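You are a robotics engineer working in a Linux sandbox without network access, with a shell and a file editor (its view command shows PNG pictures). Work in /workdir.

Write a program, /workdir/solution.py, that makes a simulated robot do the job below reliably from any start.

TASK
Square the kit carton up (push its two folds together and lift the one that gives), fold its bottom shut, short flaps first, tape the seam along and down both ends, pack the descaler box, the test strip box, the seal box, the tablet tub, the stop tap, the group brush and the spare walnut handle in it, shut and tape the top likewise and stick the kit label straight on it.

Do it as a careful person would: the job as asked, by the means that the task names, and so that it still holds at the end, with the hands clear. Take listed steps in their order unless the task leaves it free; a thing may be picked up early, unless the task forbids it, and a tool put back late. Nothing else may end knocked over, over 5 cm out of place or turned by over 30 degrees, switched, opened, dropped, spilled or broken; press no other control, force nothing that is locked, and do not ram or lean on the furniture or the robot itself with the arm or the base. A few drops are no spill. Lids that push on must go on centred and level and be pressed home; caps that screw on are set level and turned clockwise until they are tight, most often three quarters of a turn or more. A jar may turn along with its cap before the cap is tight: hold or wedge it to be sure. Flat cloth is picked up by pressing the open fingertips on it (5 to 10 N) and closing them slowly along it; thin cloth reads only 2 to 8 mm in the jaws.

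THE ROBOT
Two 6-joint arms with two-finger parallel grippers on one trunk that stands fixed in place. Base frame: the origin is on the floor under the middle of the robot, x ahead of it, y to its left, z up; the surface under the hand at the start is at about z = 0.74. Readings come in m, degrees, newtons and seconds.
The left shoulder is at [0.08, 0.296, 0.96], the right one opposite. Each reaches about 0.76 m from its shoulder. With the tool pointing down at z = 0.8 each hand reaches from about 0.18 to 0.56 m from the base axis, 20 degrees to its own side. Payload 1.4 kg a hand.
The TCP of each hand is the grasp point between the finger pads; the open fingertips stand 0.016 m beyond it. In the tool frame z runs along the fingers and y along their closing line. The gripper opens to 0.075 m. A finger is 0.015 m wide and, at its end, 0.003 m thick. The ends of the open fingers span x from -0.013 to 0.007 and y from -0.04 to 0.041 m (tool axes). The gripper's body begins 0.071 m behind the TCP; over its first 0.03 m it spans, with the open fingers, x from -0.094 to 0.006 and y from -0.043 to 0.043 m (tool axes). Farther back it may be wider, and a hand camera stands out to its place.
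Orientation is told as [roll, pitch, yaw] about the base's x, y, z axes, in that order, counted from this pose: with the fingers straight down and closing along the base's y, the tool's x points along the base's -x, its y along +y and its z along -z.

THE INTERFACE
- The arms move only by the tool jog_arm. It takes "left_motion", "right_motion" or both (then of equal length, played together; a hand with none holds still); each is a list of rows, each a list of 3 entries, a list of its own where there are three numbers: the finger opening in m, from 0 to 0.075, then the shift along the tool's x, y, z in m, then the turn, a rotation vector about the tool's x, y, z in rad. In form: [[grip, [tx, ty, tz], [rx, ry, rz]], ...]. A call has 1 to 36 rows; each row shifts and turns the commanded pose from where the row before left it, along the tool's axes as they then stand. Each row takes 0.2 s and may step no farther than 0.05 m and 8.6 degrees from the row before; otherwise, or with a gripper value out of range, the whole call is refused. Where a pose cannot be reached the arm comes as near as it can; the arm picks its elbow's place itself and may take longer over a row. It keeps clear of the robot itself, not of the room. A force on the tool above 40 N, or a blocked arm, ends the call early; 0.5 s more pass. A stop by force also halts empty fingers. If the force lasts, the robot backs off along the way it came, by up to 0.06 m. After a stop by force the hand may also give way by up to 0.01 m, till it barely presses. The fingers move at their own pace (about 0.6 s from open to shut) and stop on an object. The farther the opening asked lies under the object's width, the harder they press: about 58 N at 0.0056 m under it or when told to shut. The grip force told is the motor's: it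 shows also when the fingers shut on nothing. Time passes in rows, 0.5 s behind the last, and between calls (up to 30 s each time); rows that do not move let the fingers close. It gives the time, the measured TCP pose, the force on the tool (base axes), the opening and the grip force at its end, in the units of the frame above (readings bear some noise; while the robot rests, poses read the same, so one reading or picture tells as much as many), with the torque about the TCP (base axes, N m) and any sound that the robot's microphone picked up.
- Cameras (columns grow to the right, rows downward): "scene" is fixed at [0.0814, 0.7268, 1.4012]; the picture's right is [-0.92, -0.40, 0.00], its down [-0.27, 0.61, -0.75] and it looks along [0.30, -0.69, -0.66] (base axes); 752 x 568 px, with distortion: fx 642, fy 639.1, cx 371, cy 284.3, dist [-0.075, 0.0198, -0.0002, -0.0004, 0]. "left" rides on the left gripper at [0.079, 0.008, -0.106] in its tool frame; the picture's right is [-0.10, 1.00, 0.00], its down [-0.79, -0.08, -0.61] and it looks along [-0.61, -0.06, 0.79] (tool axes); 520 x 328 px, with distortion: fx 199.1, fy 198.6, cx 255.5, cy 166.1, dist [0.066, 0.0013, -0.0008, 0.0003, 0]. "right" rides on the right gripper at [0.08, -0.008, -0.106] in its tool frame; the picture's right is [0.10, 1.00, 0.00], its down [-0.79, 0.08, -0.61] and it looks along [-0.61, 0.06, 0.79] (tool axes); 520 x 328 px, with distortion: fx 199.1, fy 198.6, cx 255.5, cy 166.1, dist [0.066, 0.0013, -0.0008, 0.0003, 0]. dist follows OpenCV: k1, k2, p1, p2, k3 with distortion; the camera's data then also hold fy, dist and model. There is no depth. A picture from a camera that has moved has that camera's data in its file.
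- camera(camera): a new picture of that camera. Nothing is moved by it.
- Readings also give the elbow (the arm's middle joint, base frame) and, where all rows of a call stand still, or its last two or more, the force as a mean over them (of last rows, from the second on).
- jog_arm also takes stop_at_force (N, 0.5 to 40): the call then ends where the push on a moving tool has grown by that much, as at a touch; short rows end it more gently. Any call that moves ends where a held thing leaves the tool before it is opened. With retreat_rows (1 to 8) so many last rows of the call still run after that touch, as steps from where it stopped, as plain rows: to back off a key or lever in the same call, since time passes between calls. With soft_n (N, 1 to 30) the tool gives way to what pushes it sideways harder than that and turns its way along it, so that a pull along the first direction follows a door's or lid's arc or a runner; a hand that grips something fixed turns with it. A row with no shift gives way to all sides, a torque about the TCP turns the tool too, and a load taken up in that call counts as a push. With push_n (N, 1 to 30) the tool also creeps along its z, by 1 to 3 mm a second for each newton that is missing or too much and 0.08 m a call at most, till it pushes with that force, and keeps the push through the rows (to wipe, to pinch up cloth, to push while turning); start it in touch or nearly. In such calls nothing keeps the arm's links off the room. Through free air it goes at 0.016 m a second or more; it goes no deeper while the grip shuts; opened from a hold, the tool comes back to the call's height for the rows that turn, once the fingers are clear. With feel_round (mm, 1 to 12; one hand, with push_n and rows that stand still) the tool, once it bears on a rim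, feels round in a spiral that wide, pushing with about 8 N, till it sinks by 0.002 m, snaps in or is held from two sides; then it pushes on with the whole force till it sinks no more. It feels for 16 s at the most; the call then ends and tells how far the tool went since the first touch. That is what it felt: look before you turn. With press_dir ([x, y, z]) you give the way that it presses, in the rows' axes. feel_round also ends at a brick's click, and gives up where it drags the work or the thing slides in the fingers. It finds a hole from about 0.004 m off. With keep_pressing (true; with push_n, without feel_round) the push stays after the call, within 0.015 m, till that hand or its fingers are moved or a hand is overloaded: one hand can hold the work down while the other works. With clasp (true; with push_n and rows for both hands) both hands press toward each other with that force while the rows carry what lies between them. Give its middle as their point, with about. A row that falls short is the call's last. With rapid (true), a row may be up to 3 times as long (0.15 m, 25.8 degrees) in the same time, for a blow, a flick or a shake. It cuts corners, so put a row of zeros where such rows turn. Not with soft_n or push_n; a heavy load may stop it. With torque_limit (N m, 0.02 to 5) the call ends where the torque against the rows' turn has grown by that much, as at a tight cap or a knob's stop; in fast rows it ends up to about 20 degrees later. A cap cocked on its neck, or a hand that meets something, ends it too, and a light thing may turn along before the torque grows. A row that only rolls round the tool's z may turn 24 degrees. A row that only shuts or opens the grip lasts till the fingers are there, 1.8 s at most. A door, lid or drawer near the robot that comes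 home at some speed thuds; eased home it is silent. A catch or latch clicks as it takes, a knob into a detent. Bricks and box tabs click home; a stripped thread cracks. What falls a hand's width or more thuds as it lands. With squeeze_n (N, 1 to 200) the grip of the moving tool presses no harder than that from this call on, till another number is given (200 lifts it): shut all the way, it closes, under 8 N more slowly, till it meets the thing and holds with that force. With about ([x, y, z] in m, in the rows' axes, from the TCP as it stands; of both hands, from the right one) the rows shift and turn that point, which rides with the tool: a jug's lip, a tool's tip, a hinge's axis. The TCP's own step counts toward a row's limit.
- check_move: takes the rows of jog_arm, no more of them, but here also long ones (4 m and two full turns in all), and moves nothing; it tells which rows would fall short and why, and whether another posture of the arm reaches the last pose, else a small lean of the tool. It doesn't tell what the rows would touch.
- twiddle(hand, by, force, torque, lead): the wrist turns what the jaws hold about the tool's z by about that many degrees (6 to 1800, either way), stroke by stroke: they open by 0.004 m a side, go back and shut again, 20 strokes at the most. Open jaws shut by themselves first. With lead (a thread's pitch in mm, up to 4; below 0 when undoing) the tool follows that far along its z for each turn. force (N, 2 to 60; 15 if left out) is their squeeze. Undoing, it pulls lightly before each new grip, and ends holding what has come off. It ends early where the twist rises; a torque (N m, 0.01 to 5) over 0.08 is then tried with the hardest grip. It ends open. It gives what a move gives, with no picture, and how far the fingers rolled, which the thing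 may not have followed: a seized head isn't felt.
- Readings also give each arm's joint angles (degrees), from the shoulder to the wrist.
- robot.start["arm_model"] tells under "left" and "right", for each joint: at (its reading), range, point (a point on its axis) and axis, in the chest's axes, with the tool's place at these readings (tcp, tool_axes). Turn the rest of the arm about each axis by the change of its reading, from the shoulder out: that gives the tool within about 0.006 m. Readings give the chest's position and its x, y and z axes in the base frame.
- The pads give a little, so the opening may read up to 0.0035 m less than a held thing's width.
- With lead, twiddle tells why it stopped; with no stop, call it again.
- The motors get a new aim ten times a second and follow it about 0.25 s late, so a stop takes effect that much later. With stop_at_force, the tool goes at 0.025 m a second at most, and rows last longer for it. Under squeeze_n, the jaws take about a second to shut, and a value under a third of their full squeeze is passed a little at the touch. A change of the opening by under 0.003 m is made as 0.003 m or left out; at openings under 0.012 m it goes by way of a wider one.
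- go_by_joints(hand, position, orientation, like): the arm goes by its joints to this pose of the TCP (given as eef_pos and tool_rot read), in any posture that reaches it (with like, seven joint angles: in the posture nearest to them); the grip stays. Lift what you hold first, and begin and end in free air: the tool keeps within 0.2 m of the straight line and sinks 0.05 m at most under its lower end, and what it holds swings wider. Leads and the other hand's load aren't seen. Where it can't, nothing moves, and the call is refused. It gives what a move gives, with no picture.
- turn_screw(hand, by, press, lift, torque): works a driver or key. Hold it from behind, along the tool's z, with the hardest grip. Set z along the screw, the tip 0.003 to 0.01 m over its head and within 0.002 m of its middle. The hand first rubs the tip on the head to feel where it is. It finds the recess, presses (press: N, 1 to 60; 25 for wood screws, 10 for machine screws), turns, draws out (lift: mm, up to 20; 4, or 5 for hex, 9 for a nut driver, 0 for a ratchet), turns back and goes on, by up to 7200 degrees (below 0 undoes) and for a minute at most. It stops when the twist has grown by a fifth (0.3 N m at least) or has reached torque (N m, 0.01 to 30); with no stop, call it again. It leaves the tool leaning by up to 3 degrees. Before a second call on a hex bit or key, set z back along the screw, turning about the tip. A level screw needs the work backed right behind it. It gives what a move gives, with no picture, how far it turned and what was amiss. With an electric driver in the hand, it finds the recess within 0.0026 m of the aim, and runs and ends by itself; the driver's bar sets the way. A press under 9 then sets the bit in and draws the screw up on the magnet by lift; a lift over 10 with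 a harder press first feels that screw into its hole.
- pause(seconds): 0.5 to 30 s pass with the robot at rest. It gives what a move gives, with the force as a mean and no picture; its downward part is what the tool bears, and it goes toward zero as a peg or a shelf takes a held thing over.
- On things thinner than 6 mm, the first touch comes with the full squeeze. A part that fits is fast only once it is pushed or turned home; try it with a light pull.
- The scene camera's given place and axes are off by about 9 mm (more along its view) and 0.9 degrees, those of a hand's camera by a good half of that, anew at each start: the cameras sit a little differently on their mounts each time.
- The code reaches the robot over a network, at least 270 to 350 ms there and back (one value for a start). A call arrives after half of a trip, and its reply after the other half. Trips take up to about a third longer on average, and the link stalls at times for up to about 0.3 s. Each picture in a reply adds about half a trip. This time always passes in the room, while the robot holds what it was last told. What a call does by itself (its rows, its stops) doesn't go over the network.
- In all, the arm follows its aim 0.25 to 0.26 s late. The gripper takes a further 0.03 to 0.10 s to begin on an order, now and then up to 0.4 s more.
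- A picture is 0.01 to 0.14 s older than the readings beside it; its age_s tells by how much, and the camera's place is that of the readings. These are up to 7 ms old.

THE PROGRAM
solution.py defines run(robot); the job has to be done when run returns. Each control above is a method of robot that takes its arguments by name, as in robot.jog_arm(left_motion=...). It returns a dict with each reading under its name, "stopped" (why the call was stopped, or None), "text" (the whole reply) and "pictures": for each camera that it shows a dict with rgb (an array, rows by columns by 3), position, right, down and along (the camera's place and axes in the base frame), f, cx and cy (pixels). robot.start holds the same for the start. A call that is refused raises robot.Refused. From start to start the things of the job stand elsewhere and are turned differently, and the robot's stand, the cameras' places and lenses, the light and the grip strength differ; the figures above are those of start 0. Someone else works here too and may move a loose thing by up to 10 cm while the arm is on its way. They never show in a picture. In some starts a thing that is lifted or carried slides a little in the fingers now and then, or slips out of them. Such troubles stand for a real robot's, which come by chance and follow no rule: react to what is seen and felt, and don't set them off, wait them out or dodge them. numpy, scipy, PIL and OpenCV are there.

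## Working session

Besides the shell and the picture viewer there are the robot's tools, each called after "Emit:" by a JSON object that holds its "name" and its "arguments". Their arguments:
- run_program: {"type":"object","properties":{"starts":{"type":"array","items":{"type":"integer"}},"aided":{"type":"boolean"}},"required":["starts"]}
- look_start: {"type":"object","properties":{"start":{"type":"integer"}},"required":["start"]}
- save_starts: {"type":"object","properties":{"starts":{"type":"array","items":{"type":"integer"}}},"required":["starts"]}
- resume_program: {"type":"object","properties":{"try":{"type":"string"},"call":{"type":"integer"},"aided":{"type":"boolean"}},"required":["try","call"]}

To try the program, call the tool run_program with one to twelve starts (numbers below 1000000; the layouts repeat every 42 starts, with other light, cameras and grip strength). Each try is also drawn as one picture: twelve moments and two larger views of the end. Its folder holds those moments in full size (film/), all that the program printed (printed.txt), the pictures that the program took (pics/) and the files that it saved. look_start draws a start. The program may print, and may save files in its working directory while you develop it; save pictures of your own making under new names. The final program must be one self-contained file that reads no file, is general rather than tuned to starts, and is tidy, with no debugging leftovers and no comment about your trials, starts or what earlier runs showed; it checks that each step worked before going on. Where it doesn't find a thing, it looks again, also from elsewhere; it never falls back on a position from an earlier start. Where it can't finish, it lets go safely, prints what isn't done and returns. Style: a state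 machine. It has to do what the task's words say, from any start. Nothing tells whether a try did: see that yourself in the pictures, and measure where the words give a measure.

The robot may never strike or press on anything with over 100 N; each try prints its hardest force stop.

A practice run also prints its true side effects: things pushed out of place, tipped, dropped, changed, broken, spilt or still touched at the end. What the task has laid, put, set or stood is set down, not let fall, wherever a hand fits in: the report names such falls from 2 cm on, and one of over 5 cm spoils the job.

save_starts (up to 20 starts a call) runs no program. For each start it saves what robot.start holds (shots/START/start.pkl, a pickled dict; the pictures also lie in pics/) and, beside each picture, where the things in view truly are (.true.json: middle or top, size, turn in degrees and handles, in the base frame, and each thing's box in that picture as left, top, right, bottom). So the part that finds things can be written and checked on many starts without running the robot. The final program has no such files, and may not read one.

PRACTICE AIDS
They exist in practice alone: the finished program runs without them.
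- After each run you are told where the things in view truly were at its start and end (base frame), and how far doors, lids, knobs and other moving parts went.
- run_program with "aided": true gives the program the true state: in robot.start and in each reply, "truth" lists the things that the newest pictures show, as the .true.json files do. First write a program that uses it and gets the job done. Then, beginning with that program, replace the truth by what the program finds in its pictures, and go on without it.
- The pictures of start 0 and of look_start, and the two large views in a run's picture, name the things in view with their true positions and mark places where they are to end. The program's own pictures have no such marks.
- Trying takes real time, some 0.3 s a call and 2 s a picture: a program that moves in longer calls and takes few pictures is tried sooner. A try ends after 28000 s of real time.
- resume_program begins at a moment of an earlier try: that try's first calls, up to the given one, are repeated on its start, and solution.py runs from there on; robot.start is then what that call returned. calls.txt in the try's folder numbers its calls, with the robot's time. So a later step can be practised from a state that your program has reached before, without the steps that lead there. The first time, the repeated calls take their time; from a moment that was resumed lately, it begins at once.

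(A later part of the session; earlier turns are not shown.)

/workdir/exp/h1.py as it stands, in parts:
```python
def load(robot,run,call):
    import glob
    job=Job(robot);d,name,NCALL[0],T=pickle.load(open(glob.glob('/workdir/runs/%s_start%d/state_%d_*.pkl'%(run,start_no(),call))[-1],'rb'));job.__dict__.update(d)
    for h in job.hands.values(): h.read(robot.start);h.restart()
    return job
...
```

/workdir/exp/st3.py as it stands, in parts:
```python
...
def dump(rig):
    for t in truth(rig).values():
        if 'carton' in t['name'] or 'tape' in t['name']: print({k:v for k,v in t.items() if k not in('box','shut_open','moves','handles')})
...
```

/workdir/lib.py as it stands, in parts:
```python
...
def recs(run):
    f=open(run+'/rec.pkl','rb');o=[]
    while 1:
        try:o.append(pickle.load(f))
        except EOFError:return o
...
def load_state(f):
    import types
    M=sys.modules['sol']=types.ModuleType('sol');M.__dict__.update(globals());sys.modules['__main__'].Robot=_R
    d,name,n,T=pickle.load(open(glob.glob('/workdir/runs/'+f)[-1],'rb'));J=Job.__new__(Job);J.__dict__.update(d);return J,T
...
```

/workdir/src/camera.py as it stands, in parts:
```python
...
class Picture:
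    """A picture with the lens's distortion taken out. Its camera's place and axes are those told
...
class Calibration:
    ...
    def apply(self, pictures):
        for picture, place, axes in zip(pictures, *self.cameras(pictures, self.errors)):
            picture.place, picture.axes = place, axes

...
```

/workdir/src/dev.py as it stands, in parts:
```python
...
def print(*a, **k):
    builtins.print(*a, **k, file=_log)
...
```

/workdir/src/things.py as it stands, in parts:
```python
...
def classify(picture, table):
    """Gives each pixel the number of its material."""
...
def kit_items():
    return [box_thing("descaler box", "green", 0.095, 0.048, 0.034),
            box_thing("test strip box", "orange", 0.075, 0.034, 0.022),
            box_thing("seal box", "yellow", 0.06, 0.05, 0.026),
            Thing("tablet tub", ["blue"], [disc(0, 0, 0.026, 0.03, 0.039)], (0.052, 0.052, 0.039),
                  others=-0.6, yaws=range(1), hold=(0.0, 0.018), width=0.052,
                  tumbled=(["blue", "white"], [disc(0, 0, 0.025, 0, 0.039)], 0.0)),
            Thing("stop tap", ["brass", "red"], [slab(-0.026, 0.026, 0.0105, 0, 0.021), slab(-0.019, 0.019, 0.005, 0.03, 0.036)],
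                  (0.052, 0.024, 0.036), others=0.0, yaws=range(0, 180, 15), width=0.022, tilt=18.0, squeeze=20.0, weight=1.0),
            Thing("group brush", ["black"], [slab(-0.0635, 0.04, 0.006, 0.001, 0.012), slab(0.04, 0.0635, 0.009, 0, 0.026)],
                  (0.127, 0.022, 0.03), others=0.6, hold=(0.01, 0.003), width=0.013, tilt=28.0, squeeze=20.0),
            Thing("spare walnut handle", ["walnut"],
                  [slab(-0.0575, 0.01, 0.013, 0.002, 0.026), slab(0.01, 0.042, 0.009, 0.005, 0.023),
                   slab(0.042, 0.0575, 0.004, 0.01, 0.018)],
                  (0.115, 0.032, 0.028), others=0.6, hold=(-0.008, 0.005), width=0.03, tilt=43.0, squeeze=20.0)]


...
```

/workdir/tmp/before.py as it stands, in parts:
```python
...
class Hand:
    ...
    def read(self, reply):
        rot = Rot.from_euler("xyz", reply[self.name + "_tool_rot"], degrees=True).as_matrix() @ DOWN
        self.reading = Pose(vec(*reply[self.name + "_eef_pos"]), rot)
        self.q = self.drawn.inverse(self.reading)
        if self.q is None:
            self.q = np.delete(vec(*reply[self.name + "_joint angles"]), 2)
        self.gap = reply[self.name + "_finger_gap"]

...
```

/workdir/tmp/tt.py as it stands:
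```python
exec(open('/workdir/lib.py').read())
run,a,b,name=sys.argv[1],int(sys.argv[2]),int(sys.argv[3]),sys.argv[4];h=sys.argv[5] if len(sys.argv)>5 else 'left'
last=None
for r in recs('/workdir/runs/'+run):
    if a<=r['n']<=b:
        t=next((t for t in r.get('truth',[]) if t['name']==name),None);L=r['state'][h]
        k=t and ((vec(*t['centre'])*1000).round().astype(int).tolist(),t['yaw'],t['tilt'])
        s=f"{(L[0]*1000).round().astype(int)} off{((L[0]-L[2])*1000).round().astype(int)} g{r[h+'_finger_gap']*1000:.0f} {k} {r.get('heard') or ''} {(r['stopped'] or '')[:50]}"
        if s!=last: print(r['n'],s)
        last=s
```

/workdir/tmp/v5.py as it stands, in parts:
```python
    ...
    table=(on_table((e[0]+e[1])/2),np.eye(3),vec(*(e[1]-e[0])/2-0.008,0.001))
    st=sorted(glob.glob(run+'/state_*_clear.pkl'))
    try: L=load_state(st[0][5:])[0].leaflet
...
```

```bash
cd /workdir && cat > tmp/tx.py <<'E'
exec(open('/workdir/lib.py').read())
run,a,b=sys.argv[1],int(sys.argv[2]),int(sys.argv[3]);h=sys.argv[4]
for r in recs('/workdir/runs/'+run):
    if a<=r['n']<=b:
        L=r['state'][h]
        t=r.get('text','').split('\n')
        print(r['n'],r.get('call'),(L[0]*1000).round().astype(int),((L[0]-L[2])*1000).round().astype(int),r[h+'_joint angles'],r[h+'_contact_force'],[x[:150] for x in t if 'reach' in x or 'clear' in x or 'stopp' in x])
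E
python3 tmp/tx.py 093_start25 768 782 left; python3 - <<'E'
exec(open('/workdir/lib.py').read())
for r in recs('/workdir/runs/093_start25'):
    if r['n']==775: print(r.keys()); print(r.get('text'))
E
sed -n 1,130p src/core.py
```

```text
768 None [614 257 825] [1 1 6] [10.5, 61.0, 0.0, 45.1, 64.3, 92.5, -110.8] [5.0, -1.0, -0.8] []
769 None [348   4 980] [-4  1 -6] [54.2, 29.9, 0.0, 63.9, 71.3, 92.4, -37.3] [3.7, -4.7, 2.5] []
770 None [354  -1 993] [ 2 -4  8] [53.9, 28.1, 0.0, 63.6, 69.5, 92.4, -37.3] [2.6, -2.9, 1.4] []
771 None [354   0 991] [ 2 -3  6] [53.6, 28.5, 0.0, 63.4, 69.8, 92.0, -37.3] [2.5, -3.0, 1.9] []
772 None [350   4 984] [-2  1 -1] [53.9, 28.6, 0.0, 64.7, 70.1, 92.3, -37.4] [-1.1, 3.3, -1.6] []
773 None [346  -7 858] [ 7 -6 -5] [49.3, 53.6, 0.0, 54.1, 76.3, 76.6, -44.2] [-3.4, 2.7, -1.5] []
774 None [346  -7 858] [ 7 -6 -5] [49.3, 53.5, 0.0, 54.1, 76.3, 76.6, -44.1] [-2.7, 1.6, -0.8] []
775 None [345  -7 858] [ 6 -6 -5] [49.3, 53.6, 0.0, 54.0, 76.4, 76.1, -44.4] [0.4, -0.2, -1.7] []
776 None [346  -9 860] [ 7 -8 -3] [49.3, 53.6, 0.0, 53.5, 76.5, 76.1, -44.1] [3.3, -3.6, -1.2] []
777 None [347 -10 861] [  8 -10  -2] [49.3, 53.7, 0.0, 53.0, 76.5, 76.2, -44.2] [1.7, -4.1, -0.5] []
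778 None [331   8 842] [-8  9  7] [49.3, 54.4, 0.0, 58.2, 76.6, 76.2, -44.1] [1.0, -0.9, 0.8] []
779 None [329  10 831] [-10  11   8] [49.4, 55.4, 0.0, 59.2, 75.6, 76.2, -44.1] [-0.5, 1.7, 0.2] []
780 None [329  10 835] [-10  11   8] [49.4, 55.3, 0.0, 58.7, 76.3, 76.3, -44.1] [-0.6, -0.5, -0.4] []
781 None [342  -4 860] [ 3 -3 -3] [49.4, 52.9, 0.0, 55.1, 76.8, 76.3, -44.1] [0.0, 1.1, -1.8] []
782 None [340  16 987] [-12  13   2] [54.1, 28.4, 0.0, 64.7, 73.7, 92.6, -37.2] [3.3, -3.7, 2.4] []
dict_keys(['n', 'state', 'stopped', 'time_s', 'left_eef_pos', 'left_tool_rot', 'left_contact_force', 'left_wrist_torque', 'left_finger_gap', 'left_gripper_force', 'left_joint angles', 'left_elbow', 'right_eef_pos', 'right_tool_rot', 'right_contact_force', 'right_wrist_torque', 'right_finger_gap', 'right_gripper_force', 'right_joint angles', 'right_elbow', "left joints allow a turn about the tool's z of", 'chest position', 'chest axes', 'truth'])
None
"""Squares a flat carton, tapes its bottom, packs a kit, tapes the top and sticks a label on, with two arms.

The layers, each built on the one before:
    Rig       moves the soft arms along true poses, clear of each other and of the room
    Watcher   calibrates cameras and arms, and finds things by their colours and outlines
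    Carrier   picks things up and sets them down
    Folder    squares, turns and folds the carton
    Taper     works the tape gun
    Packer    puts the items in
    Labeller  sticks the label on
    Job       the state machine
Lengths are in m, angles in degrees and forces in N.
"""
import re
from collections import Counter
from contextlib import suppress
from dataclasses import dataclass, replace
from itertools import islice, product

import cv2
import numpy as np
from scipy import sparse
from scipy.optimize import least_squares
from scipy.spatial.transform import Rotation as Rot


# ---------------------------------------------------------------- geometry

X, Y, Z = np.eye(3)
DOWN = np.diag([-1.0, 1.0, -1.0])
HANDS = ("left", "right")
SIDE = {"left": 1.0, "right": -1.0}
OTHER = {"left": "right", "right": "left"}
TABLE = 0.74
FINGERTIP = 0.016
OPEN = 0.075


class Trouble(Exception):
    """A step did not work."""


def vec(*a):
    return np.array(a, float)


def norm(v, **options):
    return np.linalg.norm(v, axis=-1, **options)


def unit(v):
    return np.asarray(v, float) / norm(v, keepdims=True)


def sin(degrees):
    return np.sin(np.radians(degrees))


def cos(degrees):
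    return np.cos(np.radians(degrees))


def turn(axis, degrees):
    return Rot.from_rotvec(unit(axis) * np.radians(degrees)).as_matrix()


def rotvec(R):
    return Rot.from_matrix(R).as_rotvec()


def wrap(degrees, period=360.0):
    return (degrees + period / 2) % period - period / 2


def heading(degrees):
    return vec(cos(degrees), sin(degrees), 0)


def bearing(v):
    return np.degrees(np.arctan2(v[1], v[0]))


def on_table(p, height=0.0):
    return vec(p[0], p[1], TABLE + height)


def tool_axes(z, x):
    """Tool frame with the fingers along z and its x as near to the given x as can be."""
    z = unit(z)
    x = unit(x - np.dot(x, z) * z)
    return np.column_stack([x, np.cross(z, x), z])


@dataclass(frozen=True, eq=False)
class Pose:
    """A place and axes for the TCP, with the finger opening (None: as it is) and the wrench that the
    hand is to exert there (force, and torque about the TCP)."""
    p: np.ndarray
    R: np.ndarray
    grip: float = None
    wrench: np.ndarray = 0.0

    def __add__(self, shift):
        return replace(self, p=self.p + shift)

    def __sub__(self, shift):
        return self + -shift

    def ahead(self, distance):
        return self + distance * self.R[:, 2]

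    def opened(self, gap):
        return replace(self, grip=gap)

    def pushing(self, force, at=None):
        at = self.tip if at is None else at
        return replace(self, wrench=self.wrench + np.r_[force, np.cross(at - self.p, force)])

    def slack(self):
        return Pose(self.p, self.R)

    @property
    def tip(self):
        return self.p + FINGERTIP * self.R[:, 2]


def tip_at(tip, R):
    return Pose(tip - FINGERTIP * R[:, 2], R)
```

```bash
cd /workdir && for n in "nut handle" "roup brush" "stop tap" "seal box" "scaler box" " strip box"; do echo -n "$n: "; grep -h "inside $n" runs/09*_start*/log.txt runs/08[6-9]_start*/log.txt | sed "s/.*('//" | awk '{print $1}' | sort -n | tr '\n' ' '; echo; done; python3 tmp/tt.py 093_start31 639 657 'spare walnut handle' left | cut -c1-150;  python3 tmp/tt.py 093_start31 775 792 'spare walnut handle' left | cut -c1-150; grep -n "nut handle" runs/093_start31/log.txt | cut -c1-120; cat src/survey.py
```

```text
nut handle: -16 -15 -13 -11 -7 -7 -6 -5 -4 -4 -4 -4 -3 -3 -2 -1 0 1 1 1 3 3 3 3 4 4 6 6 6 6 6 7 7 8 9 10 11 
roup brush: -17 -15 -15 -14 -13 -13 -11 -10 -9 -8 -7 -7 -7 -6 -6 -6 -6 -5 -5 -4 7 8 9 9 10 11 11 11 11 11 12 12 12 12 12 14 14 15 
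stop tap: -6 -4 -4 -4 -3 -3 -3 -3 -2 -2 -2 -2 -2 -2 -1 -1 -1 -1 -1 -1 -0 -0 -0 -0 0 0 0 0 0 0 1 1 1 2 2 3 3 3 
seal box: -6 -5 -5 -5 -5 -4 -4 -3 -3 -3 -2 -2 -2 -2 -1 -1 -1 -1 -1 -0 0 0 0 0 1 1 1 1 1 2 3 3 3 3 4 4 5 5 
scaler box: -2 -2 -2 -1 -1 -1 0 0 1 1 1 2 2 2 2 2 2 2 2 3 3 3 3 3 3 4 4 4 4 4 4 5 5 6 8 9 13 
 strip box: -3 -3 -3 -2 -2 -2 -2 -2 -2 -2 -1 -1 -1 -1 -1 -1 -1 -1 -1 -1 -0 -0 0 0 1 1 1 1 1 1 1 1 2 2 2 3 4 
639 [385   4 976] off[-3 -1  0] g42 ([274, 354, 754], 90.0, 0)  
640 [276 341 838] off[ 1 -1  2] g52 ([274, 354, 754], 90.0, 0)  
643 [273 342 806] off[1 0 0] g52 ([274, 354, 754], 90.0, 0)  
644 [271 342 760] off[-1 -1 -1] g52 ([274, 354, 754], 90.0, 0)  
645 [270 342 759] off[-3 -1 -2] g31 ([272, 354, 754], 90.0, 0)  
646 [272 342 774] off[ 0 -1  1] g31 ([274, 353, 768], 90.0, 0)  
647 [272 341 806] off[ 0 -2  0] g31 ([273, 353, 800], 90.0, 0)  
648 [373   6 976] off[ 0 -2  0] g31 ([371, 18, 972], 89.0, 9)  
649 [385   4 811] off[ 0 -2  0] g31 ([386, 16, 808], 90.0, 6)  
650 [386   4 810] off[ 0 -2  0] g31 ([386, 16, 808], 90.0, 6)  
651 [385   5 810] off[-1 -1 -1] g31 ([386, 18, 807], 90.0, 6)  
652 [384   7 780] off[-2  1 -2] g31 ([385, 20, 777], 90.0, 6)  
653 [386   4 773] off[ 1 -2  2] g31 ([389, 17, 770], 90.0, 7)  
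654 [386   5 773] off[ 1 -1  2] g40 ([389, 17, 760], 90.0, 1)  
655 [386   6 812] off[1 0 1] g40 ([389, 17, 760], 90.0, 1)  
656 [374   9 975] off[1 1 0] g40 ([389, 17, 760], 90.0, 1)  
657 [557 207 836] off[1 0 2] g34 ([389, 17, 760], 90.0, 1)  
775 [ 312  178 1044] off[-2  1  1] g75 None  
776 [253   8 949] off[-1  2  4] g60 None  
778 [255   7 898] off[0 0 3] g60 None  
779 [253   6 894] off[-2  0 -2] g60 None  
780 [254   7 894] off[ 0  1 -1] g60 None  
782 [257  10 819] off[ 0  2 -5] g60 None  
783 [259   8 819] off[ 3 -1 -5] g42 None  
784 [256  11 818] off[ 2 -1 -6] g32 None  stopped in row 2 (right hand): the held thing left
785 [255  16 821] off[ 1  4 -3] g32 None  
786 [254  16 821] off[ 0  3 -3] g32 None  
787 [255  15 824] off[1 3 0] g32 None  
788 [254  15 823] off[ 0  2 -1] g32 None  
789 [250  19 824] off[0 1 0] g22 None  stopped in row 2 (right hand): the held thing left
790 [246   4 955] off[-7 -2 10] g60 None  
791 [ 304  166 1043] off[ 1 -1  0] g75 None  
40:215 take nut handle r at[ 0.71 -0.04] el49 w30 lean-47 tilt0
41:218 conf nut handle True q0.53 v1.0 28,12,9
45:234 take nut handle l at[0.41 0.17] el98 w30 lean0 tilt0
46:238 conf nut handle True q0.84 v1.0 15,-3,1
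132:639 take nut handle l at[0.28 0.34] el150 w30 lean1 tilt0
133:642 conf nut handle True q0.87 v1.0 -2,-19,0
136:656 inside nut handle ('-15 22 20', 0, 1) 
# ---------------------------------------------------------------- looking

def parked(hand):
    return Pose(vec(0.27, 0.42 * hand.arm.side, 0.99), DOWN)


class Watcher(Rig):
    """The robot with what it has seen of the table."""

    def __init__(self, robot):
        super().__init__(robot)
        self.calibration = Calibration()
        self.table_tones, self.edges = {}, None
        self.carton, self.or_else, self.astray = None, [], []
        self.items = kit_items()
        self.gun, self.label, self.leaflet = tools()

    def standing_about(self, without=()):
        return [thing for thing in (self.gun, self.label, self.leaflet, *self.items)
                if thing.at is not None and thing not in without]

    def obstacles(self, without=()):
        if self.carton is None:
            return [block(vec(0.6, 0), 0, (0.9, 1.6, 0.1)), block(vec(0.82, 0), 0, (0.4, 1.0, 0.32))]
        blocks = [thing.block() for thing in self.standing_about(without)]
        if "opening" in without:
            return blocks + self.carton.panels()[::3] + self.carton.panels()[1::3]
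        return blocks + [self.carton.block()] * ("carton" not in without)

    def on_the_table(self, points, inside=0.0):
        return ((points[..., :2] > self.edges[0] + inside) & (points[..., :2] < self.edges[1] - inside)).all(-1)

    def picture(self, hand=None):
        name = hand.name if hand else "scene"
        picture = Picture(self.take({**self.reply, "heard": None, **self.robot.camera(camera=name)})["pictures"][name], hand)
        self.calibration.apply([picture])
        for other in self.hands.values():
            if other is not hand:
                middles, radii = other.balls()
                picture.hide(middles[0], radii)
        if name in self.table_tones:
            classify(picture, self.table_tones[name])
        return picture

    def park(self, *hands):
        for hand in hands:
            self.swing(hand, parked(hand))

    def make_way(self, hand, aside=0.25):
        """Parks the other arm, unless it is so far on its own side."""
        other = self.other(hand)
        if other.aim.p[1] * other.arm.side < aside and not other.holds:
            self.park(other)

    def tour(self, hand, poses):
        """Pictures from these poses, taken in a short order."""
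        pictures, poses = [], list(poses)
        while poses:
            pose = poses.pop(int(np.argmin([joint_distance(hand.q, hand.arm.solve(pose)) for pose in poses])))
            self.swing(hand, pose)
            self.pause(0.5)
            pictures.append(self.picture(hand))
        return pictures

    def overview(self, hand):
        """Poses from which a hand's camera shows its half of the table."""
        s = hand.arm.side
        return [view_of(on_table((x, s * y)), 0.36, s * azimuth, elevation) for x, y, azimuth, elevation in
                ((0.28, 0.0, -40, 72), (0.48, 0.0, -30, 65), (0.6, 0.22, -10, 60), (0.3, 0.3, 0, 76), (0.45, 0.45, 20, 68))]

    def calibrate(self):
        """Looks at the room from many postures and learns from it where cameras and hands truly are."""
        self.park(self.left, self.right)
        pictures = [self.picture()]
        chance = np.random.default_rng(int(self.reply["time_s"] // 60) + 1)
        for hand in self.hands.values():
            poses = self.overview(hand)
            while len(poses) < 16:
                target = chance.uniform((0.45, -0.25, TABLE), (0.85, 0.25, 0.95))
                way = target - chance.uniform((0.15, -0.15, 0.92), (0.55, 0.5, 1.25)) * [1, hand.arm.side, 1]
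                elevation = np.degrees(np.arcsin(-way[2] / norm(way)))
                pose = view_of(target, norm(way), bearing(way), elevation, chance.uniform(-100, 100))
                if hand.arm.reach(pose) > 8 and self.room(hand, hand.arm.inverse(pose))[0] > 0.04:
                    poses.append(pose)
            pictures += self.tour(hand, poses)
            self.park(hand)
        if self.calibration.fit(pictures) < 1000:
            raise Trouble("the cameras could not be calibrated")
        for hand in self.hands.values():
            hand.arm = self.calibration.arm(hand.name)
            hand.aim = hand.arm.forward(hand.wanted)
        for name in Calibration.PLACE:
            self.table_tones[name] = table_tone([picture for picture in pictures if picture.name == name])
        for picture in pictures:
            classify(picture, self.table_tones[picture.name])
        self.edges = table_edges(pictures)
        return pictures

    def spot(self, thing, pictures, near=vec(0.5, 0), within=0.6):
        """Whether the pictures show a thing round this place. If so, it is known to be there."""
        big = [other.block() for other in self.standing_about([thing]) if other not in self.items]
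        if thing in self.items and self.carton is not None and self.carton.standing:
            big.append(grown(self.carton.block(), 0.005))

        def allowed(points):
            return np.all([self.on_the_table(points, -0.02)] + [distance_to(points, obstacle) > 0 for obstacle in big], 0)
        return thing.find(pictures, near, within, allowed)

    def seek(self, *things, pictures=()):
        """Finds things wherever they are, if need be in new pictures from all round."""
        missing = [thing for thing in things if not (pictures and self.spot(thing, pictures))]
        pictures = []
        for hand in self.hands.values():
            if missing and not len(hand.held):
                poses = [pose + (self.clear_height() - min(pose.tip[2], self.clear_height())) * Z for pose in self.overview(hand)]
                pictures += self.tour(hand, [pose for pose in poses if self.ease({hand: [pose]}) > 0.005])
                self.park(hand)
                missing = [thing for thing in missing if not (pictures and self.spot(thing, pictures))]
        if missing:
            raise Trouble("not found: " + ", ".join(thing.name for thing in missing))

    def clear_height(self):
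        return TABLE + 0.05 + (self.carton.block()[2][2] if self.carton else 0.1)

    def take_view(self, hand, points, farthest=0.4, aside=0.12):
        """Takes a hand, so far to its own side of them, to where its camera shows these points."""
        self.make_way(hand, 0.0)
        s, middle = hand.arm.side, (points.min(0) + points.max(0)) / 2
        poses = {choice: view_of(middle + s * choice[0] * Y, farthest - choice[1], -s * choice[2], choice[3], dip=choice[4])
                 for choice in product((0.0, 0.12), (0, 0.05, 0.1), range(-45, 91, 15), (38, 50, 62, 74), (14, 24))}
        choices = [choice for choice, pose in poses.items() if s * (pose.p - middle)[1] > aside]
        choice, _ = self.easiest(choices, lambda choice: {hand: [poses[choice]]}, gap=OPEN, cost=lambda choice:
                                 0.05 * (1 - in_view(poses[choice], points)) + choice[1] / 20 + abs(choice[3] - 62) / 4000)
        self.swing(hand, poses[choice].opened(OPEN))

    def look_for(self, hand, thing):
        """Looks for a thing round the place where it was, and then everywhere."""
        self.take_view(hand, thing.block()[0] + thing.size[2] * Z + CORNERS * vec(0.1, 0.1, 0), 0.34, aside=-1.0)
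        self.pause(0.5)
        if not self.spot(thing, [self.picture(hand), self.picture()], thing.at, 0.13):
            self.seek(thing)

    def carton_picture(self, hand):
        """A picture that counts less beyond the table, where floor and room may have the carton's colour."""
        picture, (near, far) = self.picture(hand), self.edges
        table = block((near + far) / 2, 0, (*(far - near - 0.016), 0.001))
        picture.trust = 0.25 + 0.75 * picture.facing([table, self.leaflet.block()])
        return picture

    def see_carton(self):
        """Looks at the carton from both sides: it is as expected, or else like the other guess that fits best."""
        expected = [self.carton, *self.or_else]
        pictures, hands = [], [hand for hand in self.hands.values() if not hand.holds]
        for attempt, farthest in enumerate((0.4, 0.5, 0.45)):
            for hand in hands:
                self.take_view(hand, np.vstack(self.carton.parts()), farthest)
            self.pause(0.5)
            pictures = pictures[-3:] + [self.carton_picture(hand) for hand in (*hands, None)]
            guesses = [*expected, *(guess.sought(pictures) for guess in expected if attempt)]
            fits = [guess.fitted(pictures) for guess in guesses]
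            carton, fit = max(fits, key=lambda pair: pair[1].support * (1.012 if pair is fits[0] else 1.0))
            agreement = fit.agreement * min(fit.views, 1.0)
            if agreement > 0.65:
                self.carton = carton
            if agreement > 0.8:
                self.or_else = []
                return pictures
        raise Trouble("the carton does not look as it should")
```

```bash
cd /workdir && cat lib.py; cat src/dev.py
```

```text
import pickle,sys,time,json,glob,os
for _f in open('/workdir/src/ORDER').read().split(): exec(open(f'/workdir/src/{_f}').read())
np.set_printoptions(suppress=True,linewidth=200,precision=3)
def load_pics(f):
    out=[]
    for d in pickle.load(open(f,'rb')):
        p=Picture.__new__(Picture);p.__dict__.update(d);out.append(p)
    return out
def recs(run):
    f=open(run+'/rec.pkl','rb');o=[]
    while 1:
        try:o.append(pickle.load(f))
        except EOFError:return o
def truths(run,upto=10**9):
    T={}
    for r in recs(run):
        if r['n']<=upto: T.update({t['name']:t for t in r.get('truth',[])})
    return T
def save(name,im): cv2.imwrite(f'/workdir/tmp/{name}.png',np.ascontiguousarray(im[...,::-1]).astype(np.uint8))
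def old_survey(s):
    run=f'/workdir/runs/069_start{s}';Rr=[r for r in recs(run)];P=[]
    for d in pickle.load(open(run+'/survey.pkl','rb')):
        shot=dict(rgb=d['rgb'],f=d['focus'][0],fy=d['focus'][1],cx=d['centre'][0],cy=d['centre'][1],dist=d['dist'],position=d['place'],right=d['axes'][:,0],down=d['axes'][:,1],along=d['axes'][:,2])
        H={h:Hand(h,Rr[1]) for h in HANDS};h=None
        if d['name']!='scene':
            h=H[d['name']];R=d['axes']@d['mount'][1].T;h.reading=Pose(d['place']-R@d['mount'][0],R);h.q=d['q']
        p=Picture(shot,h)
        for o in H.values():
            if o is not h:
                if o.name=='left' or h is None or True: m,r=o.balls(o.arm.solve(Pose(vec(0.27,0.42*o.arm.side,0.99),DOWN)));p.hide(m[0],r)
        P.append(p)
    for n in('scene','left','right'):
        t=table_tone([p for p in P if p.name==n])
        for p in P:
            if p.name==n: classify(p,t)
    return P,truths(run,101)
COL=np.array([(120,200,160),(0,100,0),(0,60,255),(255,255,0),(255,120,0),(170,130,80),(150,150,0),(255,170,120),(255,0,0),(110,40,20),(0,0,0),(255,255,255),(160,160,160),(90,0,90)],np.uint8)
class _R: pass
def fake(s,cls=None):
    """a job that knows layout s from truth"""
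    sys.path.insert(0,'/workdir');from lay import things
    r=_R();r.start=pickle.load(open(f'/workdir/shots/{s}/start.pkl','rb'));J=(cls or Folder)(r);T=things(s)
    c=T['kit carton'];J.carton=Carton(on_table(c['centre']),c['yaw'])
    for t,n in [(J.gun,'blue tape gun'),(J.label,'kit label'),(J.leaflet,'leaflet')]+[(t,t.name) for t in J.items]:
        if n in T: t.at=on_table(T[n].get('handles',[T[n]['centre']])[0]);t.yaw=T[n]['yaw']
    nx={1:.23,2:.23,6:.28,8:.135,14:.23,16:.145}.get(s,.2);J.edges=(vec(nx,-.72),vec(nx+.68,.54))
    return J
def fake2(s):
    J=fake(s,Job);c=J.carton
    if J.gun.at is None: J.gun.at=on_table((J.label.at[0]-0.3,min(c.at[1]-0.43,-0.42)));J.gun.yaw=0
    nx=J.edges[0][0] if s in(1,2,6,8,14,16) else min(J.label.at[0]-0.41,0.28);J.edges=(vec(nx,-.75),vec(nx+.68,.54))
    if J.leaflet.at is None: J.leaflet.at=on_table((nx+.6,.06));J.leaflet.yaw=-90
    return J
def draw(J,zones=()):
    im=np.full((270,420,3),255,np.uint8);px=lambda P:np.int32(np.c_[180-P[:,1]*300,280-P[:,0]*300])
    hull=lambda b:cv2.convexHull(px(rim(b)))
    cv2.rectangle(im,*px(np.array(J.edges)).tolist(),(200,240,220),-1)
    cv2.fillPoly(im,[hull(J.carton.block())],(210,170,120))
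    for z in zones: cv2.polylines(im,[hull(z)],True,(150,150,150))
    for t,col in zip(J.items+[J.label,J.gun,J.leaflet],[(0,130,0),(255,120,0),(220,220,0),(0,80,255),(255,0,0),(0,0,0),(130,50,30),(180,180,180),(60,120,200),(220,220,220)]):
        if t.at is not None: cv2.fillPoly(im,[hull(t.block())],col)
    return im
def load_see(f):
    d=pickle.load(open(f,'rb'));P=[]
    for q in d['pics']:
        p=Picture.__new__(Picture);p.__dict__.update(q);P.append(p)
    d['pics']=P
    if 'got' in d: d['got']=Carton(**d['got']);d['expected']=[Carton(**e) for e in d['expected']]
    return d
def overlay(p,parts,col=(255,0,0),im=None,z=2):
    if im is None:
        im=cv2.resize(p.rgb,None,fx=z,fy=z,interpolation=cv2.INTER_CUBIC);h=cv2.resize(p.hidden,None,fx=z,fy=z,interpolation=cv2.INTER_NEAREST);im[h>0]//=2
    for part in parts: cv2.polylines(im,[cv2.convexHull(np.int32(((p.project(part)[0]+.5)*z-.5)*16))],True,col,1,cv2.LINE_AA,4)
    return im
def cerr(c,T):
    W=np.array([p[0] for p in c.panels()[::3]]);E=[]
    for n in ('kit carton','kit carton left wall','kit carton right wall','kit carton back wall'):
        if n in T: d=W-T[n]['centre'];E.append(d[norm(d).argmin()]*1000)
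    return np.array(E)
def load_state(f):
    import types
    M=sys.modules['sol']=types.ModuleType('sol');M.__dict__.update(globals());sys.modules['__main__'].Robot=_R
    d,name,n,T=pickle.load(open(glob.glob('/workdir/runs/'+f)[-1],'rb'));J=Job.__new__(Job);J.__dict__.update(d);return J,T
Picture.trust=1.0


import builtins, sys, pickle, os, traceback, time
_log = open("log.txt", "w", buffering=1)
def print(*a, **k):
    builtins.print(*a, **k, file=_log)
np.set_printoptions(suppress=True,linewidth=200,precision=4)
def angle_between(Ra, Rb):
    return np.degrees(norm(rotvec(Ra.T @ Rb)))
def start_no(): return int(os.path.basename(os.getcwd()).split('start')[-1].split('_')[0])
TRUTH={};FRESH=set();NCALL=[0]
def show(rig,tag="",*hands):
    s=f"{NCALL[0]} {rig.reply['time_s']:.0f}s {tag}"
    for h in hands:
        P=h.pose;s+=f" | {h.name[0]} {P.p.round(3)} off{((P.p-h.aim.p)*1000).round(0).astype(int)} {angle_between(P.R,h.aim.R):.0f}d g{h.gap*1000:.0f}"
    print(s,rig.heard.strip(),parts());rig.heard=""
def theta():
    w=[TRUTH[n]['now'] if 'back' not in n else 180-TRUTH[n]['now'] for n in FRESH if n.endswith(' wall')]
    return w[0] if w else None
def parts():
    T=TRUTH;s=""
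    if 'kit carton' in FRESH: t=T['kit carton'];s+=f"y{t['yaw']:.0f} t{t['tilt']:.0f} "
    if theta() is not None: s+=f"th={theta():.0f} "
    for n in sorted(FRESH):
        if 'flap' in n and abs(T[n]['now'])>=2: s+="".join(w[0] for w in n.split()[2:4])+f"={T[n]['now']:.0f} "
    return s
_rec=open("rec.pkl","wb");_take=Rig.take
def _dtake(self,reply):
    NCALL[0]+=1
    if 'truth' in reply: FRESH.clear();FRESH.update(t['name'] for t in reply['truth']);TRUTH.update({t['name']:t for t in reply['truth']})
    if 'out of reach' in reply['text']: print('!!',[l[:150] for l in reply['text'].split('\n') if 'out of reach' in l])
    r=_take(self,reply)
    pickle.dump(dict(n=NCALL[0],state={h.name:(h.pose.p,h.pose.R,h.aim.p,h.aim.R,h.torque) for h in self.hands.values()},**{k:v for k,v in reply.items() if k not in('pictures','text')}),_rec);_rec.flush()
    return r
Rig.take=_dtake
_play=Rig.play
def _dplay(self,paths,**o):
    for h,P in paths.items():
        k=[h.arm.reach(p) for p in P];i=int(np.argmin(k))
        if k[i]<-4: print('!! reach',NCALL[0],h.name,i,len(P),round(k[i],1),P[i].p.round(3),None if k[i]==-50 else h.arm.inverse(P[i]).round())
    return _play(self,paths,**o)
Rig.play=_dplay
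def dump_pictures(pics,name):
    pickle.dump([dict(p.__dict__) for p in pics],open(name,'wb'))
import types as _t
_M=sys.modules['sol']=_t.ModuleType('sol')
for _n,_c in list(globals().items()):
    if isinstance(_c,type) and _c.__module__==__name__: _c.__module__='sol';setattr(_M,_n,_c)
TN={'tape gun':'blue tape gun','label':'kit label'}
def thing_err(t):
    g=TRUTH.get(TN.get(t.name,t.name))
    if not g or t.at is None: return '?'
    e=(t.at-vec(*(g.get('handles') or [g['centre']])[0]))[:2]*1000
    return f"{e[0]:.0f},{e[1]:.0f},{wrap(t.yaw-g['yaw'],180)*(len(t.yaws)>1):.0f}"+(f" TILT{g['tilt']}" if g['tilt']>8 else '')
def carton_err(c):
    W=np.array([p[0] for p in c.panels()[::3]]);E=[]
    for n in ('kit carton','kit carton left wall','kit carton right wall','kit carton back wall'):
        if n in FRESH: d=W-TRUTH[n]['centre'];E.append(d[norm(d).argmin()]*1000)
    return f"{I(c.at[:2])} y{c.yaw:.0f} s{c.skew:.0f} f{c.folds[0]:.0f}/{c.folds[2]:.0f} err {np.mean(E,0).round().astype(int)} max {norm(E).max():.0f}" if E else f'{c.values} ?'
def _wrap(cls,name,after):
    f=getattr(cls,name)
    def g(self,*a,**k):
        r=f(self,*a,**k);after(self,r,*a,**k);return r
    g.__name__=name;setattr(cls,name,g)
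_fitted=Carton.fitted;LASTFIT=[[],0]
def _dfit(self,pictures):
    r=_fitted(self,pictures);LASTFIT[0]=pictures;r[0].__dict__['q']=r[1].agreement;return r
Carton.fitted=_dfit
_see=Watcher.see_carton
def _dsee(self):
    ex=[self.carton,*self.or_else];D=lambda c:{k:v for k,v in c.__dict__.items() if k!='q'}
    try: return _see(self)
    finally:
        print(f"{NCALL[0]} SEE q{self.carton.__dict__.get('q',0):.2f} n{len(LASTFIT[0])}",carton_err(self.carton),parts())
        pickle.dump(dict(pics=[dict(p.__dict__,trust=np.float16(p.trust)) for p in LASTFIT[0]],expected=[D(c) for c in ex],got=D(self.carton),truth={n:TRUTH[n] for n in FRESH}),open(f'see_{NCALL[0]}.pkl','wb'))
Watcher.see_carton=_dsee
FITS=[Fit(0)]
_wrap(Thing,'fit',lambda s,r,*a:FITS.append(r))
def lastq():
    f=max(FITS,key=lambda f:f.agreement*min(f.views,1));FITS[:]=[Fit(0)];return f'q{f.agreement:.2f} v{f.views:.1f}'
def _spot(self,r,t,pics,*a):
    q=lastq()
    if len(pics)<=10 or not r:
        print(f"{NCALL[0]} spot {t.name[-10:]} {r} {q} {thing_err(t)}")
        if len(pics)<=10: pickle.dump(dict(pics=[dict(p.__dict__) for p in pics],name=t.name,truth={n:TRUTH[n] for n in FRESH}),open(f'spot_{NCALL[0]}.pkl','wb'))
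_wrap(Watcher,'spot',_spot)
_wrap(Carrier,'take_up',lambda s,r,h,t,g:print(f"{NCALL[0]} took {r} {h.name[0]} z{g.pose.R[:,2].round(1)} tw{g.twist:.0f} gap{h.gap*1000:.0f}"))
_sd=Carrier.set_down
def _dsd(self,h,*a):
    t=h.holds[0];_sd(self,h,*a);print(f"{NCALL[0]} set {t.at[:2].round(2)} {thing_err(t)}",self.heard.strip());self.heard=''
Carrier.set_down=_dsd
for _n in 'slide break_open push_square roll steer fold_short crease_short bend_long press_long'.split():
    _wrap(Folder,_n,lambda s,r,*a,_n=_n,**k:show(s,_n))
def snapshot(job,state):
    d={k:v for k,v in job.__dict__.items() if k not in('robot','reply','step')}
    pickle.dump((d,state,NCALL[0],dict(TRUTH)),open(f'state_{NCALL[0]}_{state}.pkl','wb'))
def drive(robot,stop=None,resume=None,first=None,limit=150,troubles=7):
    job=Job(robot);state=job.survey
    if resume:
        if isinstance(resume,dict): resume=resume[start_no()]
        import glob
        d,name,NCALL[0],T=pickle.load(open(sorted(glob.glob('/workdir/runs/%s_start%d/state_%d_*.pkl'%(resume[0],start_no(),resume[1])),key=os.path.getmtime)[-1],'rb'));TRUTH.update(T)
        for new,old in zip([job.gun,job.label,job.leaflet]+job.items,[d['gun'],d['label'],d['leaflet']]+d['items']):
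            old.__dict__.update({k:v for k,v in new.__dict__.items() if k not in('at','yaw','home')})
        d.pop('troubles',0);d.pop('fit',0);d.pop('tape_votes',0)
        if 'or_else' not in d: d.pop('to_do')
        if 'gun_home' in d: d['gun'].home=d.pop('gun_home')
        job.__dict__.update(d)
        for h in job.hands.values():
            if h.holds and h.holds[1]: h.holds[1].__dict__.setdefault('width',h.holds[0].width)
        name={'check_tape':'check_flaps'}.get(name,name) if resume[0]<='085' else name
        state=getattr(job,first or (resume[2] if len(resume)>2 else name))
        for h in job.hands.values(): h.__dict__.setdefault('unsure',False)
    count=[0,0]
    def step(state):
        print(f"== {NCALL[0]} {job.reply['time_s']:.0f}s {state.__name__}");snapshot(job,state.__name__)
        count[0]+=1;count[1]+=state.__name__=='recover'
        if state.__name__==stop or count[0]>limit or count[1]>troubles: return None
        def traced():
            try: return state()
            except (Trouble,robot.Refused): raise
            except Exception: print(traceback.format_exc()[-700:]);raise
        traced.__name__=state.__name__
        was=job.interrupted;nxt=Job.step(job,traced)
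        if state==job.recover: job.interrupted=was
        if state.__name__=='survey' and job.bench: print('edges',job.edges,'bench',job.bench.values[:3],carton_err(job.carton),[thing_err(t) for t in job.standing_about()])
        return nxt
    job.step=step
    if not job.work(state): print('GIVE UP');job.work(job.give_up)
    print('to do',job.to_do)
    return job
_wrap(Folder,'pin_down',lambda s,r,o,h:print(f'{NCALL[0]} pin {o:.3f} h{r*1000:.1f} off',((s.left.pose.p-s.left.aim.p)*1000).round().astype(int)))


def true_roller(rig):
    g=TRUTH.get('blue tape gun')
    if 'blue tape gun' not in FRESH or not g.get('handles'): return None
    G=rig.right.pose.R@rig.right.holds[1].pose.R.T;hp=vec(*g['handles'][0]);a=unit(G@vec(0.0937,0.0177,0));b=unit(vec(*g['centre'])-hp)
    return hp+Rot.from_rotvec(np.cross(a,b)).as_matrix()@G@(ROLLER*[1,1,0])
I=lambda v:' '.join(f'{x*1000:.0f}' for x in v)
_slog=open('stroke.txt','w',buffering=1)
def _stroke(s,r,along,up,pitch,push=0,down=0,pressing=None):
    print=lambda *a:builtins.print(*a,file=_slog)
    t=true_roller(s.rig);t='' if t is None else 'true '+I(seam_axes(s.carton)@(t-s.carton.top))
    w=TRUTH.get('kit carton') if 'kit carton' in FRESH else None
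    c=I(seam_axes(s.carton)@(vec(*w['centre'])-s.carton.panels()[0][0])) if w and norm(vec(*w['centre'])-s.carton.panels()[0][0])<.08 else I(seam_axes(s.carton)@(vec(*w['centre'])-s.carton.panels()[6][0])) if w else ''
    print(NCALL[0],f"[{I((along,up))}] a{pitch:.0f} H{push:.0f} V{down:.0f} at {I(r)} {t} g{s.rig.right.gap*1000:.0f} C {c}",s.rig.reply.get('heard') or '')
_wrap(Stroke,'to',_stroke)
def look_ends(job):
    if "DRY" in globals(): return
    c=job.carton
    for h in job.hands.values():
        if h.holds: continue
        P=[view_of(c.top-h.arm.side*0.1*c.along-0.02*Z,d,c.yaw+(0 if h.name=='left' else 180)+a,e,dip=26) for d in(.2,.16) for a in(0,-20,20,-40,40) for e in(40,50,30,60)]
        p,_=job.easiest(range(len(P)),lambda k:{h:[P[k]]},lambda k:k/2000,gap=OPEN);job.swing(h,P[p].opened(OPEN));job.pause(.5)
        cv2.imwrite(f'end_{NCALL[0]}_{h.name}.png',job.picture(h).rgb[::-1,::-1,::-1]);job.park(h)

def _confirm(t,r,p):
    print(f"{NCALL[0]} conf {t.name[-10:]} {r} {lastq()} {thing_err(t)}")
    if not r: pickle.dump(dict(pics=[dict(q.__dict__) for q in p],name=t.name,at=(t.at,t.yaw),truth={n:TRUTH[n] for n in FRESH}),open(f'conf_{NCALL[0]}.pkl','wb'))
_wrap(Thing,'confirm',_confirm)
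_li=Packer.lower_in
def _dli(s,way):
    t,g=s.left.holds;_li(s,way);c=s.carton;A=np.array([c.along,c.across,Z]);T=TRUTH.get(t.name)
    print(NCALL[0],'inside',t.name[-10:],(I(A@(vec(*T['centre'])-c.at)),round(wrap(T['yaw']-c.yaw,180)),T['tilt']) if t.name in FRESH else '?',s.heard.strip());s.heard=''
Packer.lower_in=_dli
_lg=Carrier.let_go
def _dlg(s,h,gap):
    if h.holds and norm(h.pose.p-h.aim.p)>0.006: show(s,'let go',h)
    _lg(s,h,gap)
Carrier.let_go=_dlg
def _label(s,tag):
    g=TRUTH.get('kit label');c=s.carton
    if g: print(NCALL[0],tag,I(np.array([c.along,c.across,Z])@(vec(*g['centre'])-c.top)),g['yaw'],g['foot_top_z'],parts()[:12])
for _n in 'peel_label lay_label wipe_label'.split(): _wrap(Labeller,_n,lambda s,r,*a,_n=_n:_label(s,_n))
_wrap(Labeller,'label_on_top',lambda s,r,p:print(NCALL[0],'label seen',r and (I(np.array([s.carton.along,s.carton.across])@(r[0]-s.carton.top)),round(r[1],1))))
VOTES=[];_ts=tape_shows
def tape_shows(pictures,*a):
    r=_ts(pictures,*a);VOTES.append(r);LASTFIT[0]=pictures;return r
def _th(s,r):
    print(NCALL[0],'tape',r,[''.join('.T'[int(v)] for v in V) for V in VOTES[-3:]],parts());P=LASTFIT[0]
    pickle.dump(dict(pics=[dict(p.__dict__) for p in P],expected=[],got=s.carton.__dict__,truth={n:TRUTH[n] for n in FRESH}),open(f'tape_{NCALL[0]}.pkl','wb'))
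    cv2.imwrite(f'end_{NCALL[0]}.png',np.hstack([p.rgb[::-1,::-1,::-1] for p in P[:-1]] or [P[0].rgb]))
if 'DRY' not in globals(): _wrap(Taper,'tape_holds',_th)

_wrap(Carrier,'drag_in',lambda s,r,h,t:print(NCALL[0],'dragged',t.name,t.at,t.yaw,thing_err(t)))
_wrap(Rig,'anchor',lambda s,r,h:show(s,'ANCHOR',h))
_tu=Carrier.take_up
def _dtu(s,h,t,g):
    print(f"{NCALL[0]} take {t.name[-10:]} {h.name[0]} at{t.at[:2].round(2)} el{h.arm.solve(g.at(*g.seat(t)))[2]:.0f} w{g.width*1000:.0f} lean{np.degrees(np.arcsin(g.pose.R[2,0])):.0f} tilt{np.degrees(np.arcsin(g.pose.R[2,1])):.0f}")
    return _tu(s,h,t,g)
Carrier.take_up=_dtu
_sg=Rig.set_grip
def _dsg(s,h,gap,**o):
    _sg(s,h,gap,**o)
    if gap==0 and 'squeeze_n' in o: show(s,'shut',h)
Rig.set_grip=_dsg
```

```bash
cd /workdir && sed -n 1,80p src/camera.py; cat runs/093_start31/pics/$(ls runs/093_start31/pics | grep left.json | sort -n | sed -n 40p); sed -n 1,3p runs/093_start31/calls.txt | cut -c1-200; grep -n camera runs/093_start31/calls.txt | sed -n 60,64p | cut -c1-200; cat runs/093_start31/log.txt | grep -E "conf (nut h|roup b)"
```

```text
# ---------------------------------------------------------------- cameras and their calibration

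HAND_CAMERA = vec(0.08, 0, -0.106)
FINGER_HULL = ((0.017, (-0.013, 0.008), (-0.001, 0.005)), (-0.03, (-0.04, 0.012), (-0.001, 0.02)),
               (-0.075, (-0.09, 0.012), (-0.012, 0.028)))


class Picture:
    """A picture with the lens's distortion taken out. Its camera's place and axes are those told
    until a calibration sets them."""

    def __init__(self, shot, hand=None):
        self.focus, self.centre = vec(shot["f"], shot.get("fy", shot["f"])), vec(shot["cx"], shot["cy"])
        K = np.array([[self.focus[0], 0, self.centre[0]], [0, self.focus[1], self.centre[1]], [0, 0, 1]])
        rgb = np.asarray(shot["rgb"], np.uint8)
        maps = cv2.initUndistortRectifyMap(K, vec(*shot.get("dist", [0] * 5)), None, K, rgb.shape[1::-1], cv2.CV_32FC1)
        self.rgb = cv2.remap(rgb, *maps, cv2.INTER_CUBIC, borderMode=cv2.BORDER_REPLICATE)
        self.hidden = 1 - cv2.remap(np.ones(rgb.shape[:2], np.uint8), *maps, cv2.INTER_NEAREST)
        self.place = vec(*shot["position"])
        self.axes = Rot.from_matrix(np.column_stack([shot["right"], shot["down"], shot["along"]])).as_matrix()
        self.name, self.mount = "scene", (self.place, self.axes)
        self.labels, self.trust = None, 1.0
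        if hand is not None:
            p, R = hand.reading.p, hand.reading.R
            self.name, self.q = hand.name, hand.q - GIVE * hand.torque
            self.mount = R.T @ (self.place - p), R.T @ self.axes
            self.hidden[int(0.72 * len(rgb)):] = 1
            for side in (-1, 1):
                finger = [[x, side * (hand.gap / 2 + y), z] for z, xs, ys in FINGER_HULL for x in xs for y in ys]
                outline = cv2.convexHull(self.project(p + np.array(finger) @ R.T)[0].astype(np.int32))
                cv2.fillConvexPoly(self.hidden, outline, 1)
                cv2.polylines(self.hidden, [outline], True, 1, 14)

    def project(self, points):
        """Pixels and depths of points."""
        local = (points - self.place) @ self.axes
        return local[..., :2] / np.maximum(local[..., 2:], 0.01) * self.focus + self.centre, local[..., 2]

    def hide(self, middles, radii):
        """Marks what these balls may cover."""
        pixels, depths = self.project(middles)
        for pixel, depth, radius, distance in zip(pixels, depths, radii, norm(middles - self.place)):
            if depth > 0.3 * distance:
                size = 1.25 * radius * self.focus[0] * distance / depth ** 2
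                cv2.circle(self.hidden, pixel.astype(int).tolist(), int(size) + 2, 1, -1)

    def facing(self, blocks):
        """The pixels that look at one of these blocks."""
        pixels = np.dstack(np.meshgrid(*(np.arange(1.5, size, 4) for size in self.rgb.shape[1::-1])))
        rays = np.dstack([(pixels - self.centre) / self.focus, np.ones(pixels.shape[:2])]) @ self.axes.T
        met = np.any([blocked(self.place, rays, obstacle) for obstacle in blocks], 0)
        return cv2.resize(np.uint8(met), self.rgb.shape[1::-1], interpolation=cv2.INTER_NEAREST)

    def sample(self, image, points):
        """An image of this picture's size at a grid of points; 0 outside of it."""
        pixels, depths = self.project(points)
        pixels[depths < 0.03] = -9
        return cv2.remap(image, pixels.astype(np.float32), None, cv2.INTER_LINEAR)

    def features(self):
        """Rays to the picture's features, in the camera's axes, and their looks."""
        grey = cv2.cvtColor(self.rgb, cv2.COLOR_RGB2GRAY)
        points, looks = cv2.SIFT_create(1200, contrastThreshold=0.015).detectAndCompute(grey, 1 - self.hidden)
        if len(points) < 2:
            return np.zeros((2, 3)), np.zeros((2, 128), np.float32)
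        flat = (np.array([point.pt for point in points]) - 0.25 - self.centre) / self.focus
        return unit(np.c_[flat, np.ones(len(flat))]), np.sqrt(looks / looks.sum(1)[:, None])


def match_features(pictures):
    """For the features that two pictures share: both pictures' numbers and both rays."""
    features = [picture.features() for picture in pictures]
    found = []
    for a, (rays_a, looks_a) in enumerate(features):
        for b, (rays_b, looks_b) in enumerate(features[:a]):
            if norm(pictures[a].place - pictures[b].place) < 0.03:
                continue
            likeness = looks_a @ looks_b.T
            i, j = np.arange(len(likeness)), likeness.argmax(1)
            best, mutual = likeness[i, j], likeness.argmax(0)[j] == i
{"position": [0.1089, 0.189, 1.0953], "right": [0.3485, 0.9373, -0.0017], "down": [0.409, -0.1505, 0.9], "along": [0.8434, -0.3144, -0.4358], "f": 199.1, "cx": 255.5, "cy": 166.1, "fy": 198.6, "dist": [0.066, 0.0013, -0.0008, 0.0003, 0], "model": "radial", "age_s": 0.046}1 2.1 s jog_arm
2 5.3 s jog_arm
3 5.8 s camera
330:330 625.9 s camera
343:343 655.5 s camera
344:344 656.1 s camera
345:345 656.7 s camera
356:356 685.6 s camera
218 conf nut handle True q0.53 v1.0 28,12,9
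238 conf nut handle True q0.84 v1.0 15,-3,1
642 conf nut handle True q0.87 v1.0 -2,-19,0
659 conf roup brush True q0.83 v1.0 -0,1,-0
```

```bash
cd /workdir && cat > tmp/flipdata.py <<'E'
exec(open('/workdir/lib.py').read())
import re
out=[]
for run in sorted(glob.glob('/workdir/runs/08[6-9]_start*')+glob.glob('/workdir/runs/09*_start*')):
    if not os.path.exists(run+'/log.txt'): continue
    L=open(run+'/log.txt').read()
    if '== 0 0s survey' not in L: continue
    cams=[int(l.split()[0]) for l in open(run+'/calls.txt') if l.split()[-1]=='camera']
    pics=sorted(glob.glob(run+'/pics/*.png'),key=lambda f:int(os.path.basename(f).split('_')[0]))
    pics=[p for p in pics if not os.path.basename(p).startswith('000')]
    if len(pics)!=len(cams): print(run,len(pics),len(cams));continue
    R={r['n']:r for r in recs(run)}
    try: J,_=load_state(os.path.basename(run)+'/state_*_clear.pkl')
    except Exception as e: print(run,e);continue
    for m in re.finditer(r'(\d+) conf (nut handle|roup brush) (\w+) (\S+) (\S+) (\S+)',L):
        n=int(m.group(1))
        if n not in cams: print('nocam',run,n);continue
        f=pics[cams.index(n)];h=J.hands[f.split('_')[-1][:-4]];r=R[n];h.read(r);h.torque=r['state'][h.name][4]
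        shot=json.load(open(f[:-4]+'.json'));shot['rgb']=cv2.imread(f)[...,::-1].copy()
        p=Picture(shot,h);J.calibration.apply([p]);classify(p,J.table_tones[h.name])
        name={'nut handle':'spare walnut handle','roup brush':'group brush'}[m.group(2)]
        T=[t for k in sorted(R) if k<=n for t in R[k].get('truth',[]) if t['name']==name][-1]
        out.append(dict(run=os.path.basename(run),n=n,name=name,pic=p.__dict__,T=T,line=m.group(0)))
pickle.dump(out,open('/workdir/tmp/flip.pkl','wb'));print(len(out))
E
python3 tmp/flipdata.py 2>&1 | tail -8; python3 - <<'E'
import pickle
D=pickle.load(open('/workdir/tmp/flip.pkl','rb'))
for d in D[:6]: print(d['line'],d['T'])
E
```

```text
235
164 conf roup brush False q0.00 v0.0 73,-54,1 {'name': 'group brush', 'centre': [0.528, 0.307, 0.755], 'size': [0.127, 0.022, 0.03], 'yaw': 6.0, 'tilt': 0, 'foot_top_z': [0.74, 0.77]}
171 conf roup brush True q0.86 v1.0 -7,0,-0 {'name': 'group brush', 'centre': [0.528, 0.307, 0.755], 'size': [0.127, 0.022, 0.03], 'yaw': 6.0, 'tilt': 0, 'foot_top_z': [0.74, 0.77]}
218 conf nut handle True q0.62 v1.0 -3,-3,1 {'name': 'spare walnut handle', 'centre': [0.606, 0.096, 0.754], 'size': [0.115, 0.032, 0.028], 'yaw': -90.0, 'tilt': 0, 'foot_top_z': [0.74, 0.768]}
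232 conf nut handle True q0.68 v1.0 0,1,0 {'name': 'spare walnut handle', 'centre': [0.615, 0.089, 0.754], 'size': [0.115, 0.032, 0.028], 'yaw': -73.0, 'tilt': 60, 'foot_top_z': [0.733, 0.775]}
259 conf nut handle True q0.68 v1.0 0,-0,-1 {'name': 'spare walnut handle', 'centre': [0.618, 0.091, 0.754], 'size': [0.115, 0.032, 0.028], 'yaw': -70.0, 'tilt': 60, 'foot_top_z': [0.733, 0.775]}
284 conf nut handle True q0.68 v1.0 0,-1,-1 {'name': 'spare walnut handle', 'centre': [0.631, 0.181, 0.754], 'size': [0.115, 0.032, 0.028], 'yaw': -61.0, 'tilt': 120, 'foot_top_z': [0.733, 0.775]}
```

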